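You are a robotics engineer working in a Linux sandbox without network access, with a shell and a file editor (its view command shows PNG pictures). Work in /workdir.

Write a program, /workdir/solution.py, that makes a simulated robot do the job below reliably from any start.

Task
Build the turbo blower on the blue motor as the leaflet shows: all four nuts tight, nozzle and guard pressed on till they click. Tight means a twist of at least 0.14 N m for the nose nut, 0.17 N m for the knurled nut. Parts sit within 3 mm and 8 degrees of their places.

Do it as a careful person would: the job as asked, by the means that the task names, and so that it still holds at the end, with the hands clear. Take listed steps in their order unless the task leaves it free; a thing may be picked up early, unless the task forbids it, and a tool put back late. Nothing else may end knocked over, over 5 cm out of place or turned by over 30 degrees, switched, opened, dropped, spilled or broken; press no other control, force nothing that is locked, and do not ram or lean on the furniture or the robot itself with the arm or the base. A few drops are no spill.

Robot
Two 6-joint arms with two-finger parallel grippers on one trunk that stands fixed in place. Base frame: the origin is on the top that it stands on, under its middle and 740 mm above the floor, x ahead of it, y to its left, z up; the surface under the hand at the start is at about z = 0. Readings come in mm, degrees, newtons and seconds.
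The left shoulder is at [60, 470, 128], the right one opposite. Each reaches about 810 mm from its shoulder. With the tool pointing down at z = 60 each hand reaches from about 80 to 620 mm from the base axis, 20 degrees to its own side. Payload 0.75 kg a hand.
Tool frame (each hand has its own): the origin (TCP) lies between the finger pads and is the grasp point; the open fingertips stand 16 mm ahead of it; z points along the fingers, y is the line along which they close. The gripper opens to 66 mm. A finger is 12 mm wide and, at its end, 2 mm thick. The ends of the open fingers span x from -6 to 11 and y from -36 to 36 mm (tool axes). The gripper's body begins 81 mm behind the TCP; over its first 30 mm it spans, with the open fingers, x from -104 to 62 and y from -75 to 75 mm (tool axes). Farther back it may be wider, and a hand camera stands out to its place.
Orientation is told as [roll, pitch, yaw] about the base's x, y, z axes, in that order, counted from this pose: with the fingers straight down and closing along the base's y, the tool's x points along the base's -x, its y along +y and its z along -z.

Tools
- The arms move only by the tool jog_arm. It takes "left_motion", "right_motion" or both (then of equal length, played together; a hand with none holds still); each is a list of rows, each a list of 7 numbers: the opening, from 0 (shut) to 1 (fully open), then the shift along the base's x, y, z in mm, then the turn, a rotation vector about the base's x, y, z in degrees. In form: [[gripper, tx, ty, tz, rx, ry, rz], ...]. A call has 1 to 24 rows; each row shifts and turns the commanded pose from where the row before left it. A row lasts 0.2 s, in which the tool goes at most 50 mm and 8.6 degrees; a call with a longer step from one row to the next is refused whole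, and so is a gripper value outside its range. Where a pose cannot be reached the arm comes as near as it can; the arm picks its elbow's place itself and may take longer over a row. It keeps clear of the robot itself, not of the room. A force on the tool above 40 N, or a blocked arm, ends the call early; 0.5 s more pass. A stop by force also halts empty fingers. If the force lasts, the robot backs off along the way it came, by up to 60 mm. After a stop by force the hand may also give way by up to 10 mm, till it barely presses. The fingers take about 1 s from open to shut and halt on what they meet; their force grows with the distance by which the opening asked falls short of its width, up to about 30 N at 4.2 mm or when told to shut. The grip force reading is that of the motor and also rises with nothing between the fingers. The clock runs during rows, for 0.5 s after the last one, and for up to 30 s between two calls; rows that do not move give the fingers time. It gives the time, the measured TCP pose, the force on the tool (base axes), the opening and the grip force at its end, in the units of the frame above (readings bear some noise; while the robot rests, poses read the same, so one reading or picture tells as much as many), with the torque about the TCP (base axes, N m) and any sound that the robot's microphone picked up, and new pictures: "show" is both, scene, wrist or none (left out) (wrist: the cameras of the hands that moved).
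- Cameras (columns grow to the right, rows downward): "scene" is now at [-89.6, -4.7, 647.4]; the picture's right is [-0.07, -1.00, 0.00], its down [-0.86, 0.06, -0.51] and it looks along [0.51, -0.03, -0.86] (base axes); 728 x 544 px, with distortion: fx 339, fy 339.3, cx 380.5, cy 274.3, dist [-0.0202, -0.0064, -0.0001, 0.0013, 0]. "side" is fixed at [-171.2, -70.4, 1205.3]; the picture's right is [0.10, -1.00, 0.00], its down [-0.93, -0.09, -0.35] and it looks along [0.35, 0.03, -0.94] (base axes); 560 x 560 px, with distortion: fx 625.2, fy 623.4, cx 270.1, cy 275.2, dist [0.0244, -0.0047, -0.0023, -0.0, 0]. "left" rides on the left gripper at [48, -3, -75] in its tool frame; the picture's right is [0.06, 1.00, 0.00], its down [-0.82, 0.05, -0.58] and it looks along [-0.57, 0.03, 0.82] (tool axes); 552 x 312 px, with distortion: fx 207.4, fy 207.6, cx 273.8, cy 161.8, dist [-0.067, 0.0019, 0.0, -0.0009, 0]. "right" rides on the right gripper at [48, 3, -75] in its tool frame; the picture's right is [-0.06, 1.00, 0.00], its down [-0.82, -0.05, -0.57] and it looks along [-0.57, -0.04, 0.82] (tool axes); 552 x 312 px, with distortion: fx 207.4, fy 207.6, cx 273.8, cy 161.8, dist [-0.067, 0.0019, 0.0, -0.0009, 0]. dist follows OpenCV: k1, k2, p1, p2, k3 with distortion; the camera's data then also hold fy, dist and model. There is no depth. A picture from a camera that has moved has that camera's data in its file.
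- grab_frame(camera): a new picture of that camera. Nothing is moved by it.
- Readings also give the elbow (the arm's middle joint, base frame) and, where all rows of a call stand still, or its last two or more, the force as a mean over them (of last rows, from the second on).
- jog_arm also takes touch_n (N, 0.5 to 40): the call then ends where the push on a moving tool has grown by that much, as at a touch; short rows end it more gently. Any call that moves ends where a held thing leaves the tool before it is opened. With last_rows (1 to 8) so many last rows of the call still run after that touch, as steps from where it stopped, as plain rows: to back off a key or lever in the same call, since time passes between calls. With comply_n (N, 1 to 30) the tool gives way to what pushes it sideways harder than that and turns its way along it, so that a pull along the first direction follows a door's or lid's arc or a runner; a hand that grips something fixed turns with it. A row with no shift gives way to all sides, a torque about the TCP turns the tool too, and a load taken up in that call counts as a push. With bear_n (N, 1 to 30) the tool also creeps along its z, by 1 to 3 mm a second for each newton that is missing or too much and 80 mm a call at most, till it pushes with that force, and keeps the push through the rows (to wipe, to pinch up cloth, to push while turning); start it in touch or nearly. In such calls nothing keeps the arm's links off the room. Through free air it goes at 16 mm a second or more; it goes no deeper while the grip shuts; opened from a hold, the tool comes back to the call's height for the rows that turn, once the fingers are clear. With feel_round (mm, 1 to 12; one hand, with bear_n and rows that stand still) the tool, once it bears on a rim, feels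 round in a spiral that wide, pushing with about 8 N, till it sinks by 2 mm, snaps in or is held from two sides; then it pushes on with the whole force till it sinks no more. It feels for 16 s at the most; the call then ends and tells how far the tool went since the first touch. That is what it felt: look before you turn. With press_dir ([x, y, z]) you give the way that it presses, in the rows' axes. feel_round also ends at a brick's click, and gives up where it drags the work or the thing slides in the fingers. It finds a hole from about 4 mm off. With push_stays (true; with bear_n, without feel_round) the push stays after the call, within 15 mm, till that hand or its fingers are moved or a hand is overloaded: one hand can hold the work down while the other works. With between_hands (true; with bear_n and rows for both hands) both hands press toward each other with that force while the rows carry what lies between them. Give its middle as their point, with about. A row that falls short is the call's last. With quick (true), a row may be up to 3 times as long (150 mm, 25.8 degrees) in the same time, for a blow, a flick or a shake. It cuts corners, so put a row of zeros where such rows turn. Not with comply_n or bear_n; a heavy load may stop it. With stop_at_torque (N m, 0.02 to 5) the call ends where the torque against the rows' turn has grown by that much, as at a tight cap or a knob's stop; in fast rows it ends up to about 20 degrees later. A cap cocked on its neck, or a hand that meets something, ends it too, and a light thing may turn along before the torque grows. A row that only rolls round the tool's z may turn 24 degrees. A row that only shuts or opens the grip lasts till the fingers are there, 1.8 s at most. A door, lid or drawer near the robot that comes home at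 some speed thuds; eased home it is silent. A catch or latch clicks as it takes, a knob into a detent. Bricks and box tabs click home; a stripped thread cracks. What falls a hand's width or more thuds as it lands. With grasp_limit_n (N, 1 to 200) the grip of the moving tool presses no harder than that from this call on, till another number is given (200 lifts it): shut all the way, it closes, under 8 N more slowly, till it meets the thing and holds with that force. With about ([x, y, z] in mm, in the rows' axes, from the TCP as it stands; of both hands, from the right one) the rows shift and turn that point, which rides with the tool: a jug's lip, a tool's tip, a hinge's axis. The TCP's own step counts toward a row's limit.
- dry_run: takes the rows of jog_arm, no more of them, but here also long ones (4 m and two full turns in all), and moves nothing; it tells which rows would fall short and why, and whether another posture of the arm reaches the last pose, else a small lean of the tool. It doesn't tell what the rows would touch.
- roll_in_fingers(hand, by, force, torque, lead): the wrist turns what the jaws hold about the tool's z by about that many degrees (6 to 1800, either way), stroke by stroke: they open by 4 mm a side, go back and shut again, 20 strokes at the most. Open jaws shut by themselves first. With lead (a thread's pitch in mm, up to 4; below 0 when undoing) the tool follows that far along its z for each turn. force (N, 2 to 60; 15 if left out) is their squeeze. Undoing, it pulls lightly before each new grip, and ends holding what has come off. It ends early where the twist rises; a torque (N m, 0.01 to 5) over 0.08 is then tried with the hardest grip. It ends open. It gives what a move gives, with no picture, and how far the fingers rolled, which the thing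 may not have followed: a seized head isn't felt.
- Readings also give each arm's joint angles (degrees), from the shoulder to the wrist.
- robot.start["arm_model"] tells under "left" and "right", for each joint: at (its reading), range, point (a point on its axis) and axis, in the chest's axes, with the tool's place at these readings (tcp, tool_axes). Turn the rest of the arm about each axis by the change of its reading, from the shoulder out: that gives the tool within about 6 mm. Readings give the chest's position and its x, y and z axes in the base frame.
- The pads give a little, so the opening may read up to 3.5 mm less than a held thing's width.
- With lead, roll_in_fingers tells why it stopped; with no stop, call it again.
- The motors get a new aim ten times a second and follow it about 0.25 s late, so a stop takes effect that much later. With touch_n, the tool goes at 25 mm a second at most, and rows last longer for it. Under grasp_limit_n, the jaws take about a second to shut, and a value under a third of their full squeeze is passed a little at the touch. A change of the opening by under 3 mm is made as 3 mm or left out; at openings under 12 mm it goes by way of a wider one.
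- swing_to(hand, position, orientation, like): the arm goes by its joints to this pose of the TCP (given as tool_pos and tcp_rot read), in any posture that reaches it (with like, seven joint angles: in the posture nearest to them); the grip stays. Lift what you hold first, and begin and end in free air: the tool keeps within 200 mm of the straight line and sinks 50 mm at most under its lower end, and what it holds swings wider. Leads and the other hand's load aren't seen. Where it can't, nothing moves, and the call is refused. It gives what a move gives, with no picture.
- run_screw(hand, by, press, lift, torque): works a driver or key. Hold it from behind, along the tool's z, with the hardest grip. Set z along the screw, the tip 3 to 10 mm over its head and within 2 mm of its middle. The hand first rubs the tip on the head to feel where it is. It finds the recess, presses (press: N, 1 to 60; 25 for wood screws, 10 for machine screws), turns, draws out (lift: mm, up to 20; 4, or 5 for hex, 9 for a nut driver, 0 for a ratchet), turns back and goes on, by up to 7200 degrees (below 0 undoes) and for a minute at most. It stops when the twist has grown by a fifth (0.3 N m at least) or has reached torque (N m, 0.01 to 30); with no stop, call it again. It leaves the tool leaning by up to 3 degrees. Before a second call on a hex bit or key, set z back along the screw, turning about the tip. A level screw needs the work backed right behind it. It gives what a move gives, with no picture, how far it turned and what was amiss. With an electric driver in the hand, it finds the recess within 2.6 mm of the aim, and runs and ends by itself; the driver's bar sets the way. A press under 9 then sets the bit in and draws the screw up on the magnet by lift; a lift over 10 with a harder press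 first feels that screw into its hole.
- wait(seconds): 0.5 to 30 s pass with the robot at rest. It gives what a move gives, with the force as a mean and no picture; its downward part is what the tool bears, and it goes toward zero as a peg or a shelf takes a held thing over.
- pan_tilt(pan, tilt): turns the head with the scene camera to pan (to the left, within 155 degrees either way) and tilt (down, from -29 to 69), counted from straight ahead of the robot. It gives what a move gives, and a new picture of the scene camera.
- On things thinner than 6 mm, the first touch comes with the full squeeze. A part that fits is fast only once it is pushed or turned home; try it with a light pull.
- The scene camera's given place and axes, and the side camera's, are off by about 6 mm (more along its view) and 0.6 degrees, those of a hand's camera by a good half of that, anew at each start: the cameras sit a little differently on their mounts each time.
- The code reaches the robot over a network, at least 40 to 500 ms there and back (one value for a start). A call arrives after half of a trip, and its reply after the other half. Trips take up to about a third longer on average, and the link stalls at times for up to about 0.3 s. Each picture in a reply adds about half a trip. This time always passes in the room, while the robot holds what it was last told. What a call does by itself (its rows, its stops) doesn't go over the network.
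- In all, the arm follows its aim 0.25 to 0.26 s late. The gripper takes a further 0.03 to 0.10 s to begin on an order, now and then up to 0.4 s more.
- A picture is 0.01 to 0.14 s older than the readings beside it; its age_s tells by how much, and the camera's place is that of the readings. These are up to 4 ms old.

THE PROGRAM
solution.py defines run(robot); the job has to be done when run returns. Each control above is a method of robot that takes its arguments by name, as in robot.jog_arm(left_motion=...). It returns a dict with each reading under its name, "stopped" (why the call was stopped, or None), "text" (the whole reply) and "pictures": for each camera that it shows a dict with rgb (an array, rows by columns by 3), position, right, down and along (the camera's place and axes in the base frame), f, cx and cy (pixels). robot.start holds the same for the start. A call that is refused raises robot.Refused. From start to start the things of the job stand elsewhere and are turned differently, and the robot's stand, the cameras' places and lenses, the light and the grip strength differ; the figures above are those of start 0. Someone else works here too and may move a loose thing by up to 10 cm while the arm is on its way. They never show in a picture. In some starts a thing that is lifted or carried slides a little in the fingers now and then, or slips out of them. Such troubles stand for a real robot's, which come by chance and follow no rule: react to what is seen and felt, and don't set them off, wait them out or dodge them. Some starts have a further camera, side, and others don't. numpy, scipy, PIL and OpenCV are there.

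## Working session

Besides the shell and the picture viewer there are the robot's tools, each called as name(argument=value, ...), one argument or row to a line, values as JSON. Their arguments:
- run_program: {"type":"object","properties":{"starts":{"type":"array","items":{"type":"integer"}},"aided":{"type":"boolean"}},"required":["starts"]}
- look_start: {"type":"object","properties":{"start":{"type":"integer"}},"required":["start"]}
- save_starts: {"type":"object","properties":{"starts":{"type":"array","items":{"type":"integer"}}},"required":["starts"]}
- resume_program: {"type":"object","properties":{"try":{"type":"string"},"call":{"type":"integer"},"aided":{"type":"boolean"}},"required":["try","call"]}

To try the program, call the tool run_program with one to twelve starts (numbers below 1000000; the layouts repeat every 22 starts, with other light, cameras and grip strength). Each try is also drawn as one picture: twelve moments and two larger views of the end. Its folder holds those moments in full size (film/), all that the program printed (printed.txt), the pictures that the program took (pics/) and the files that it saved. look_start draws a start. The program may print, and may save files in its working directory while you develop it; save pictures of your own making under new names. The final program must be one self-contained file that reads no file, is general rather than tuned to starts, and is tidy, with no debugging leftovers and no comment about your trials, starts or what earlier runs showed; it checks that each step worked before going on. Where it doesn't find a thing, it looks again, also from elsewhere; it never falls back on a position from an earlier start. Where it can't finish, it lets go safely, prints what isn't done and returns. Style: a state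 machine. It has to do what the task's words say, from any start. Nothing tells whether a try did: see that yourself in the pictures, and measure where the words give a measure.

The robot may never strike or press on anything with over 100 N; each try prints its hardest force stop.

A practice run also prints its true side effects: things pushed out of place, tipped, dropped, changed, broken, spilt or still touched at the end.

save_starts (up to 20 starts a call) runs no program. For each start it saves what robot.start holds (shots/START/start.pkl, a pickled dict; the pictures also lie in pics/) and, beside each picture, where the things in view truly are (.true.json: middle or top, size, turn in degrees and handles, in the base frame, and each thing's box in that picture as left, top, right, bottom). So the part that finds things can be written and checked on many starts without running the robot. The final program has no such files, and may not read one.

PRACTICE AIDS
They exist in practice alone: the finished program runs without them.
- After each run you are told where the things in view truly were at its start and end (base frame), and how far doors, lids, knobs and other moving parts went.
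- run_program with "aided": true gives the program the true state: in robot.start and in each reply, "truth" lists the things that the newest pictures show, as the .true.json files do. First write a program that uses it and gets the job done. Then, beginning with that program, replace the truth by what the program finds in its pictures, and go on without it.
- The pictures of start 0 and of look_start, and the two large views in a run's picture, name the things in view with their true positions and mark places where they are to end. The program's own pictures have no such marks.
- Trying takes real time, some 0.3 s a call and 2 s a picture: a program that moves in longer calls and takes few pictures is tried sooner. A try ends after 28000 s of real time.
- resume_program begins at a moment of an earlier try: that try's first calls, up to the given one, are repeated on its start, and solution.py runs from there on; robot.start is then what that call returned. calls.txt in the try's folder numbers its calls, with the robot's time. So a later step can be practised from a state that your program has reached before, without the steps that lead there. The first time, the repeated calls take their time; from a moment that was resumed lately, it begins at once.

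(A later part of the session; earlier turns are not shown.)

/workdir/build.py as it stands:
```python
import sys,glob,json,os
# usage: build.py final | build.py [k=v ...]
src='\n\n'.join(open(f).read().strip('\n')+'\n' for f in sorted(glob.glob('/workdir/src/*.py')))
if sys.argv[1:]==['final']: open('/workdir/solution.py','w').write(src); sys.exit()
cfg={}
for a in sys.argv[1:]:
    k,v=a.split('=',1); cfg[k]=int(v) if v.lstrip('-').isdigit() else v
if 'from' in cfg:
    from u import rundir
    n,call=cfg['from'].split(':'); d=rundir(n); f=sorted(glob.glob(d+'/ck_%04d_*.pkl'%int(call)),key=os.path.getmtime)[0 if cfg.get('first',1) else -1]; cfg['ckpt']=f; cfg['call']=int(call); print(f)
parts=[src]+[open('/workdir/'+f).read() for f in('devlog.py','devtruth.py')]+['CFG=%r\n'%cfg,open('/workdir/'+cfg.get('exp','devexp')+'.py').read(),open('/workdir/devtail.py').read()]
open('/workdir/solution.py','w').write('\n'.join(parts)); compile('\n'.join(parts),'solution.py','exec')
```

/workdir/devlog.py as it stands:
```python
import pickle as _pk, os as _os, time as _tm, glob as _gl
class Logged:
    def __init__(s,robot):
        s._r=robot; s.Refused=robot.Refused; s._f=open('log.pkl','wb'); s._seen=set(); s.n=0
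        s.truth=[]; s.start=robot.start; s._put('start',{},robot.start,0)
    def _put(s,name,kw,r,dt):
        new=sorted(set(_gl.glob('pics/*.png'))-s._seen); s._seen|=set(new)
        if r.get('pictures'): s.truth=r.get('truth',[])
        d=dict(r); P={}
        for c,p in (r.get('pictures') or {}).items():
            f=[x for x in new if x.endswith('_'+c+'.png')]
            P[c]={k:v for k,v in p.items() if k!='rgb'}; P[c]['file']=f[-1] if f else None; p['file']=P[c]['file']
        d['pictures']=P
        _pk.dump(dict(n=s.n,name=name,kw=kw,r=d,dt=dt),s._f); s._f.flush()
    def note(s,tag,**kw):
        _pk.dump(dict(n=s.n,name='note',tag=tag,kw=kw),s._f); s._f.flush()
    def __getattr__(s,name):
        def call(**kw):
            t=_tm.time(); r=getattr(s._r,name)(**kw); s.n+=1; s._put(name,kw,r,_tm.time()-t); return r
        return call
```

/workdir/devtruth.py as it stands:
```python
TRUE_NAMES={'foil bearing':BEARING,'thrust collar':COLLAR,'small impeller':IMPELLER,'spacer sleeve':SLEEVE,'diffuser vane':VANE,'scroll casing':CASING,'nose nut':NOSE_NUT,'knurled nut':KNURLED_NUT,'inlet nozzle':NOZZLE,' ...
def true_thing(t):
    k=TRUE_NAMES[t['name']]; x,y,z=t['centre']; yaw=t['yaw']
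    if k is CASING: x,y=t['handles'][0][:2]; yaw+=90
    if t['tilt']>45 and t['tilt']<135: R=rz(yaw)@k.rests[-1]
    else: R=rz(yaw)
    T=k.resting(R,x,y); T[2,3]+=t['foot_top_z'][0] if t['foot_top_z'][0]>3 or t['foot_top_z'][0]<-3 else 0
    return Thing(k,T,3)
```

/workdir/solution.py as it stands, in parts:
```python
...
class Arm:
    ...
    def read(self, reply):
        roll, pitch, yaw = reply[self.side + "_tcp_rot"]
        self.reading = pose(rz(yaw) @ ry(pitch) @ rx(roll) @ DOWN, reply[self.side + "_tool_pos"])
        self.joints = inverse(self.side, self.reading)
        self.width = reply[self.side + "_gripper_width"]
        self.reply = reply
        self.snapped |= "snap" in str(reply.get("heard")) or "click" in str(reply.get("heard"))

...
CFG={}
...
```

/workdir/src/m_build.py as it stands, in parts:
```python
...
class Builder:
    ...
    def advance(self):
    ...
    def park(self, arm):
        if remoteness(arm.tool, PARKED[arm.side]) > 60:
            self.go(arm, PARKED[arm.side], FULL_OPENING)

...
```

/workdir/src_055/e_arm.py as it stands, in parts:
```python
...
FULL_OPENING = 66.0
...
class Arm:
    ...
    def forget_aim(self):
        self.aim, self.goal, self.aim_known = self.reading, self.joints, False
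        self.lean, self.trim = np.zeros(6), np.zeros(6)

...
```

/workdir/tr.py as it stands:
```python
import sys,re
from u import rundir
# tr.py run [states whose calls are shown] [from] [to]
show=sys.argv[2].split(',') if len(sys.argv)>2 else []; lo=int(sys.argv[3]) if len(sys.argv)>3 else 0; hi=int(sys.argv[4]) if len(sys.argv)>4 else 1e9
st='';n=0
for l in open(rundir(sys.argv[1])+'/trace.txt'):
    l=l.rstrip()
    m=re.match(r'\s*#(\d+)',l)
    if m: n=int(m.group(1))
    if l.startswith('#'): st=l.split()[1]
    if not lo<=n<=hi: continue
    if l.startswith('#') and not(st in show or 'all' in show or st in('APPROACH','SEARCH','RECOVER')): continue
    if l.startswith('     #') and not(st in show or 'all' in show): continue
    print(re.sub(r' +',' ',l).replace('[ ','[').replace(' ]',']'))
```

```bash
cd /workdir && sed -n 60,104p runs/055_start110/calls.txt | cut -c1-110; cat devexp.py; cat exp_lie.py | head -30; grep -n "def forget_aim" -A8 src/e_arm.py; grep -n "def fix_aim" -A12 src/e_arm.py
```

```text
60 225.0 s jog_arm
61 227.2 s jog_arm
62 228.3 s jog_arm
63 230.5 s jog_arm
64 235.6 s jog_arm
65 236.4 s swing_to
66 237.7 s jog_arm
67 239.3 s jog_arm
68 241.5 s jog_arm
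69 241.7 s grab_frame
70 247.7 s jog_arm
71 252.1 s jog_arm
72 253.2 s grab_frame
73 258.8 s jog_arm
74 260.2 s grab_frame
75 266.4 s jog_arm
76 266.6 s grab_frame
77 272.9 s jog_arm
78 277.5 s jog_arm
79 282.0 s jog_arm
80 286.3 s jog_arm
81 290.2 s jog_arm
82 294.9 s jog_arm
83 298.7 s jog_arm
84 304.1 s jog_arm
85 308.1 s jog_arm
86 312.3 s jog_arm
87 317.0 s jog_arm
88 320.0 s jog_arm
89 326.8 s jog_arm
90 330.8 s jog_arm
91 337.6 s jog_arm
92 340.3 s jog_arm
93 344.1 s jog_arm
94 350.2 s jog_arm
95 355.6 s jog_arm
96 358.7 s jog_arm
97 364.3 s jog_arm
98 369.8 s jog_arm
99 371.9 s swing_to
100 372.0 s grab_frame
101 377.5 s jog_arm
102 377.6 s grab_frame
103 383.5 s jog_arm
104 389.1 s jog_arm
class Dev(Builder):
    def stop(s): return len(s.steps)<=CFG.get('until',-1) or s.state.name in CFG.get('stop','').split(',')
class Dev(Builder):
    def stop(s): return False
    def one(s):
        thing=s.thing; G=GRIPS[VANE]; arm=s.arms[0]; s.arm=arm
        trials=[(sl,over,sq) for over,sq in ((4,10),(8,10),(4,200),(8,200),(4,5),(1,10)) for sl in (30,40,50)]
        s.inspect(s.go(arm,s.planner(thing).take().tool@shift(z=-BACK_OFF),42,look=True))
        for sl,over,sq in trials:
            best=None
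            for st in stances(VANE,thing.pose):
                T=st@G.tools[G.lengthwise&G.plain]; T=kept_above(T,30,0); c=arm.strain(T)+abs(tilt_of(T)-max(sl,6))/3
                if best is None or c.min()<best[0]: best=(c.min(),T[c.argmin()])
            T=best[1]
            ok=s.inspect(s.go(arm,T@shift(z=-45),40,look=True)); before=thing.middle
            best=None
            for st in stances(VANE,thing.pose):
                U=kept_above(st@G.tools[G.lengthwise&G.plain],30,0); c=remoteness(U,T)
                if best is None or c.min()<best[0]: best=(c.min(),U[c.argmin()])
            T=best[1]
            arm.slide(shift(z=14)@T,8); arm.settle(shift(z=14)@T,FINGERTIPS,1.5,3); arm.slide(shift(z=-over)@T,4)
            z0=(arm.tool-T)[:3,3]
            arm.grip(0,sq); w=arm.width; z1=(arm.tool-T)[:3,3]
            
            w2=arm.width
            w3=0
            try:
                if w2>20: arm.slide(shift(z=20)@T,4); arm.slide(shift(z=20)@T@twist([0,0,0,0,0,15]),4); w3=arm.width; arm.slide(T,4)
            except Halted: pass
            print('RES tilt %.0f over %d sq %d'%(tilt_of(T),over,sq),ok,z0,z1,'w',w,w2,w3)
            arm.grip(40,200); arm.slide(T@shift(z=-45),8); s.inspect(arm.look())
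        return State.DONE
180:    def forget_aim(self):
181-        self.aim, self.goal, self.aim_known = self.reading, self.joints, False
182-        self.lean, self.trim = np.zeros(6), np.zeros(6)
183-
184-    def fix_aim(self):
185-        """In free air, give the arm an absolute aim, so that it is known again; close to its body the robot may refuse that."""
186-        self.aim = self.aim_for(self.joints)
187-        yaw, pitch, roll = Rotation.from_matrix(self.aim[:3, :3] @ DOWN).as_euler("ZYX", degrees=True)
188-        try:
184:    def fix_aim(self):
185-        """In free air, give the arm an absolute aim, so that it is known again; close to its body the robot may refuse that."""
186-        self.aim = self.aim_for(self.joints)
187-        yaw, pitch, roll = Rotation.from_matrix(self.aim[:3, :3] @ DOWN).as_euler("ZYX", degrees=True)
188-        try:
189-            self.read(self.robot.swing_to(hand=self.side, position=self.aim[:3, 3].tolist(),
190-                                          orientation=[float(roll), float(pitch), float(yaw)],
191-                                          like=list(self.reply[self.side + "_joint angles"])))
192-            self.aim_known = True
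193-        except self.robot.Refused:
194-            self.forget_aim()
195-
196-    def follow(self, path, rest=1, openings=None, **options):
```

```bash
cd /workdir && cat > exp_res.py <<'EOF'
class Dev(Builder):
    def stop(s): return len(s.steps)<=CFG.get('until',-1)
    def one(s):
        if not s.__dict__.get('begun'):
            s.begun=True
            for a in s.arms: a.forget_aim(); a.opening=FULL_OPENING
            s.lost_at=np.array([250,100,100.]); s.room.loose=[]
            for a in s.arms: s.park(a)
        return s.advance()
EOF
python build.py from=56_110:36 exp=exp_res until=8
```

```text
/workdir/runs/056_start110/ck_0036_NEXT.pkl
```

resume_program(
  try="runs/055_start110",
  call=100,
  aided=true,
)

```text
start 110: the program ran to its end; ended at 1138 s after 371 calls; force stops 0; side effects: none; picture: runs/057_start110/film.png
truly, at the start (base frame, mm): foil bearing middle [425.0, 77.0, 11.0], turned -8.0 degrees; thrust collar middle [322.0, 387.0, 8.0], turned 58.0 degrees; small impeller middle [230.0, 233.0, 23.0], turned 158.0 degrees; spacer sleeve middle [196.0, -67.0, 8.0], turned -18.0 degrees; diffuser vane middle [303.0, 61.0, 12.0], turned 120.0 degrees; diffuser vane middle [298.0, 180.0, 12.0], turned 89.0 degrees; diffuser vane middle [221.0, 117.0, 12.0], turned 32.0 degrees; diffuser vane middle [358.0, 457.0, 12.0], turned 52.0 degrees; diffuser vane middle [317.0, 266.0, 12.0], turned 115.0 degrees; diffuser vane middle [288.0, 119.0, 12.0], turned 63.0 degrees; diffuser vane middle [429.0, 279.0, 12.0], turned -137.0 degrees; scroll casing middle [380.0, -275.0, 35.0], turned 177.0 degrees; nose nut middle [131.0, 196.0, 10.0], turned -84.0 degrees; knurled nut middle [223.0, -298.0, 9.0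], turned -41.0 degrees; knurled nut middle [262.0, -202.0, 9.0], turned -178.0 degrees; knurled nut middle [108.0, -344.0, 9.0], turned 106.0 degrees
truly, at the end (base frame, mm): foil bearing middle [320.0, -50.0, 59.0], turned -46.0 degrees; thrust collar middle [320.0, -50.0, 78.0], turned -157.0 degrees; small impeller middle [320.0, -50.0, 108.0], turned -110.0 degrees; spacer sleeve middle [196.0, -67.0, 8.0], turned -18.0 degrees; diffuser vane middle [370.0, -39.0, 88.0], turned 73.0 degrees; diffuser vane middle [361.0, -82.0, 88.0], turned 22.0 degrees; diffuser vane middle [320.0, -102.0, 88.0], turned -30.0 degrees; diffuser vane middle [342.0, -3.0, 88.0], turned 124.0 degrees; diffuser vane middle [298.0, -3.0, 88.0], turned 176.0 degrees; diffuser vane middle [269.0, -39.0, 88.0], turned -133.0 degrees; diffuser vane middle [279.0, -82.0, 88.0], turned -82.0 degrees; scroll casing middle [380.0, -275.0, 35.0], turned 177.0 degrees; nose nut middle [131.0, 196.0, 10.0], turned -84.0 degrees; knurled nut middle [223.0, -298.0, 9.0], turned -41.0 degrees; knurled nut middle [262.0, -202.0, 9.0], turned -178.0 degrees; knurled nut middle [108.0, -344.0, 9.0], turned 106.0 degrees
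end NEXT left 8 built 10 calls 407 [] 0
```

```bash
cd /workdir && python tr.py 57_110 all 36 110 | cut -c1-170 | grep -v '^     #' | head -70; cp -r src src_057
```

```text
#36 NEXT foil bearing left 18 cpu 1
 #38 l rows 18 w 66.0 gf 0 F [3. 1. -6.] at [289. 471. 290.]
 stock pics/137_scene.png +casing[388 -282] +impeller[196 273] +guard[510 -440] +nozzle[250 -452] +collar[320 382] +vane~[188 114] +vane~[277 190] +vane[316 267] +vane[30
#39 APPROACH foil bearing left 18 cpu 3
 #41 r rows 17 w 38.0 gf 0 F [-0. -1. 6.] at [263. -202. 85.]
 examine knurled nut share 0.89 n 86 seen 1.00 [-0.8 0.3 0.6 0. -0.1 0.] at [262.6 -200.9 9.4] TRUE c[262. -202. 9.] z[0. 18.] yaw -178 tilt 0
#41 NEXT foil bearing left 18 cpu 4
#42 APPROACH foil bearing left 18 cpu 5
 #43 r rows 8 w 38.0 gf 0 F [8. 10. -1.] at [227. -297. 85.]
 examine knurled nut share 0.90 n 87 seen 1.00 [-0.4 0. 0.7 0. -0.1 0.] at [223.6 -297.3 9.5] TRUE c[223. -298. 9.] z[0. 18.] yaw -41 tilt 0
#43 NEXT foil bearing left 18 cpu 6
#44 APPROACH foil bearing left 18 cpu 8
 #46 r rows 39 w 38.0 gf 0 F [1. 2. 6.] at [209. 106. 84.]
 examine foil bearing share 0.81 n 78 seen 1.00 [0.1 -0.2 -0. 0.2 -0.1 -0.] at [216. 115.9 12.9] TRUE c[219. 115. 13.] z[-5. 31.] yaw 16 tilt 90
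#46 APPROACH foil bearing left 18 cpu 9
 #48 r rows 37 w 66.0 gf 0 F [12. 1. 6.] at [290. -470. 290.]
 #49 l rows 24 w 37.7 gf 0 F [1. 2. 6.] at [222. 160. 69.]
 examine foil bearing share 0.75 n 107 seen 1.00 [0.6 -1.3 1.5 -1.4 -0.2 0.] at [216.6 117.5 12.3] TRUE c[219. 115. 13.] z[-5. 31.] yaw 16 tilt 90
#49 GRASP foil bearing left 18 cpu 12
 #50 l rows 6 w 37.7 gf 0 F [-4. 8. 4.] rel [-2.3 -1. -14. -0. -0.7 0.1]
 sharpen foil bearing share 0.63 n 79 seen 1.00 [0.9 0.2 -0.3 -0.4 -0.1 0.] at [216.4 117.1 11.4] TRUE c[219. 115. 13.] z[-5. 31.] yaw 16 tilt 90
 #51 l rows 2 w 37.7 gf 0 F [-0. 4. 3.] rel [1.8 -0.2 -12.8 0.7 0.4 0.1]
 #52 l rows 2 w 37.7 gf 0 F [-3. 1. 5.] rel [0.9 0.4 -13.3 -0.1 0.2 0.4]
 #53 l rows 4 w 37.7 gf 0 F [-4. 9. 5.] rel [1.1 0.7 1.1 0. 0.2 0.4]
 #54 l rows 2 w 37.7 gf 0 F [-5. 5. 4.] rel [0.5 0.2 0.1 -0.5 0. 0.3]
 #55 l rows 3 w 25.2 gf 12 F [-6. 4. 2.] rel [0.9 -0.4 -0.2 -0.5 0. 0.3]
 #56 l rows 2 w 25.2 gf 12 F [0. -1. -11.] rel [2.1 0.8 -4.5 -0.3 -0.2 0.1]
 #57 l rows 8 w 25.2 gf 12 F [6. -9. -7.] rel [-0.5 2.8 -54.5 -0.4 -0.4 0.4]
 in_hand foil bearing share 0.52 n 49 seen 1.00 [-0.2 -0.8 -0.6 -3.1 -0.8 1.5] at [219.6 146.6 58.5] TRUE c[222. 145. 59.] z[41. 77.] yaw 20 tilt 90
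 in_hand foil bearing share 0.55 n 52 seen 1.00 [-0.6 0.4 -0.6 1.2 0.5 -0.6] at [219.6 146.7 58.5] TRUE c[222. 145. 59.] z[41. 77.] yaw 20 tilt 90
 in_hand foil bearing share 0.55 n 52 seen 1.00 [-0.6 0.4 -0.6 1.2 0.5 -0.6] at [219.6 146.7 58.5] TRUE c[222. 145. 59.] z[41. 77.] yaw 20 tilt 90
#57 CARRY foil bearing left 18 cpu 12
 #59 l rows 40 w 25.2 gf 12 F [2. -0. 6.] rel [0.2 -1.7 23.2 -0.1 0.5 -0.1]
 in_hand foil bearing share 0.59 n 55 seen 1.00 [-0. 0.1 0.1 0.6 0. -0.3] at [89.5 107.9 34.3] TRUE c[92. 107. 35.] z[24. 47.] yaw 138 tilt 179
#59 SET_DOWN foil bearing left 18 cpu 13
 #60 l rows 4 w 25.2 gf 12 F [1. -1. 6.] rel [-0.2 -2.1 2.9 -0.1 0.4 -0.2]
 #61 l rows 2 w 25.2 gf 12 F [-5. 8. 3.] rel [-1.3 1. 3.8 -0.3 0.4 0.2]
 #62 l rows 5 w 25.2 gf 12 F [-3. 6. 7.] rel [-0.5 1.8 -0.6 0.1 0.4 -0.1]
 #63 l rows 3 w 38.2 gf 0 F [-4. 6. 4.] rel [-0.6 1.9 -1. 0.1 0.4 -0.]
 #64 l rows 8 w 38.2 gf 0 F [-1. -1. -9.] at [139. 138. 49.]
#64 APPROACH foil bearing left 18 cpu 13
 #66 l rows 27 w 66.0 gf 0 F [3. -2. -6.] at [289. 470. 290.]
 #68 r rows 27 w 38.0 gf 0 F [0. 3. 6.] at [95. 95. 86.]
 examine foil bearing share 0.70 n 83 seen 1.00 [0. -0.2 -0.9 0.1 0.1 0.] at [90.3 103.2 10.1]
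#68 GRASP foil bearing left 18 cpu 15
 #69 r rows 6 w 38.0 gf 0 F [1. 2. 6.] rel [-0.4 -0.7 -15.4 -0. 0.2 0.2]
 sharpen foil bearing share 0.86 n 102 seen 1.00 [-0.2 0.3 -0.8 0.2 0. 0.] at [90.5 103. 9.3]
 #70 r rows 4 w 38.0 gf 0 F [1. 3. 4.] rel [-0.3 -0.7 -1.2 -0. 0.2 0.2]
 #71 r rows 3 w 25.2 gf 11 F [-1. -16. 3.] rel [-0.9 -1.1 1.2 0.1 -0.1 -0.]
 #72 r rows 2 w 25.2 gf 12 F [0. -3. -8.] rel [0.4 -0.6 -3.6 0. -0.1 -0.]
 #73 r rows 8 w 25.2 gf 12 F [1. 18. -4.] rel [0.6 -0.9 -51.7 -0.1 -0. 0.1]
 in_hand foil bearing share 0.74 n 87 seen 1.00 [0.4 -0.3 0.1 0.9 0.2 0.] at [91.5 100.2 63.4] TRUE c[95. 100. 64.] z[53. 75.] yaw 139 tilt 180
#73 CARRY foil bearing left 18 cpu 15
 #75 r rows 33 w 25.0 gf 16 F [9. 17. 1.] rel [-1.1 -0.7 115.2 -0.6 0.7 -0.1]
 in_hand foil bearing share 0.72 n 85 seen 1.00 [0. -0. -0.1 0.4 0.1 -0.] at [317.8 -50.2 174.2] TRUE c[319. -51. 174.] z[163. 186.] yaw -42 tilt 179
#75 INSERT foil bearing left 18 cpu 15
 #76 r rows 3 w 25.0 gf 16 F [15. 24. 6.] rel [0.2 -1. 107.9 -0.5 0.4 -0.2]
 #77 r rows 2 w 25.0 gf 16 F [8. 13. 0.] rel [-0.8 0.7 115.6 -0.2 0. -0.1]
 #78 r rows 2 w 25.0 gf 15 F [13. 24. 7.] rel [-0.3 1.1 108.8 -0.2 0.1 -0.]
 #79 r rows 2 w 25.0 gf 15 F [-1. 1. -7.] rel [0.5 -1.1 117.2 -0.1 0. -0.]
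 #80 r rows 2 w 25.0 gf 15 F [13. 23. 6.] rel [0.9 0.2 109.4 -0.2 -0.1 -0.2]
 #81 r rows 2 w 25.0 gf 15 F [-1. -2. -8.] rel [0.2 -0.4 113.9 -0.2 0. -0.2]
 #82 r rows 9 w 25.0 gf 15 F [12. 22. 4.] rel [-0.6 -0.3 95.6 -0.4 0.1 -0.2]
 in_hand foil bearing share 0.86 n 102 seen 1.00 [0. -0. -0.1 -0.1 -0.2 -0.1] at [318.2 -50. 154.6] TRUE c[320. -51. 155.] z[143. 166.] yaw -42 tilt 178
 #83 r rows 10 w 25.0 gf 15 F [2. 5. 5.] rel [-1.5 -0.3 42.9 -0.2 -0.1 0.1]
 #84 r rows 2 w 25.0 gf 15 F [-10. -15. -3.] rel [-0.4 -1.9 40.8 -0.4 -0. -0.1]
 #85 r rows 2 w 25.0 gf 15 F [-8. -15. -3.] rel [0.3 -1.1 41.3 -0.3 -0.1 -0.2]
 #86 r rows 2 w 25.0 gf 15 F [-8. -16. -3.] rel [0.8 1.4 41.1 -0.2 -0.1 -0.2]
 #87 r rows 2 w 25.0 gf 15 F [1. 3. 2.] rel [-0.3 1.5 40.2 -0.2 0. -0.1]
 #88 r rows 2 w 25.0 gf 16 F [2. 2. 1.] rel [-0.4 -1.6 37.6 -0.6 0.4 -0.1]
```

```bash
cd /workdir && python build.py final && cp solution.py final_058.py && python -c "import ast;ast.parse(open('solution.py').read())" && python -m pyflakes solution.py 2>/dev/null | head; awk 'length>130' solution.py | wc -l; wc -l solution.py
```

```text
3
2443 solution.py
```

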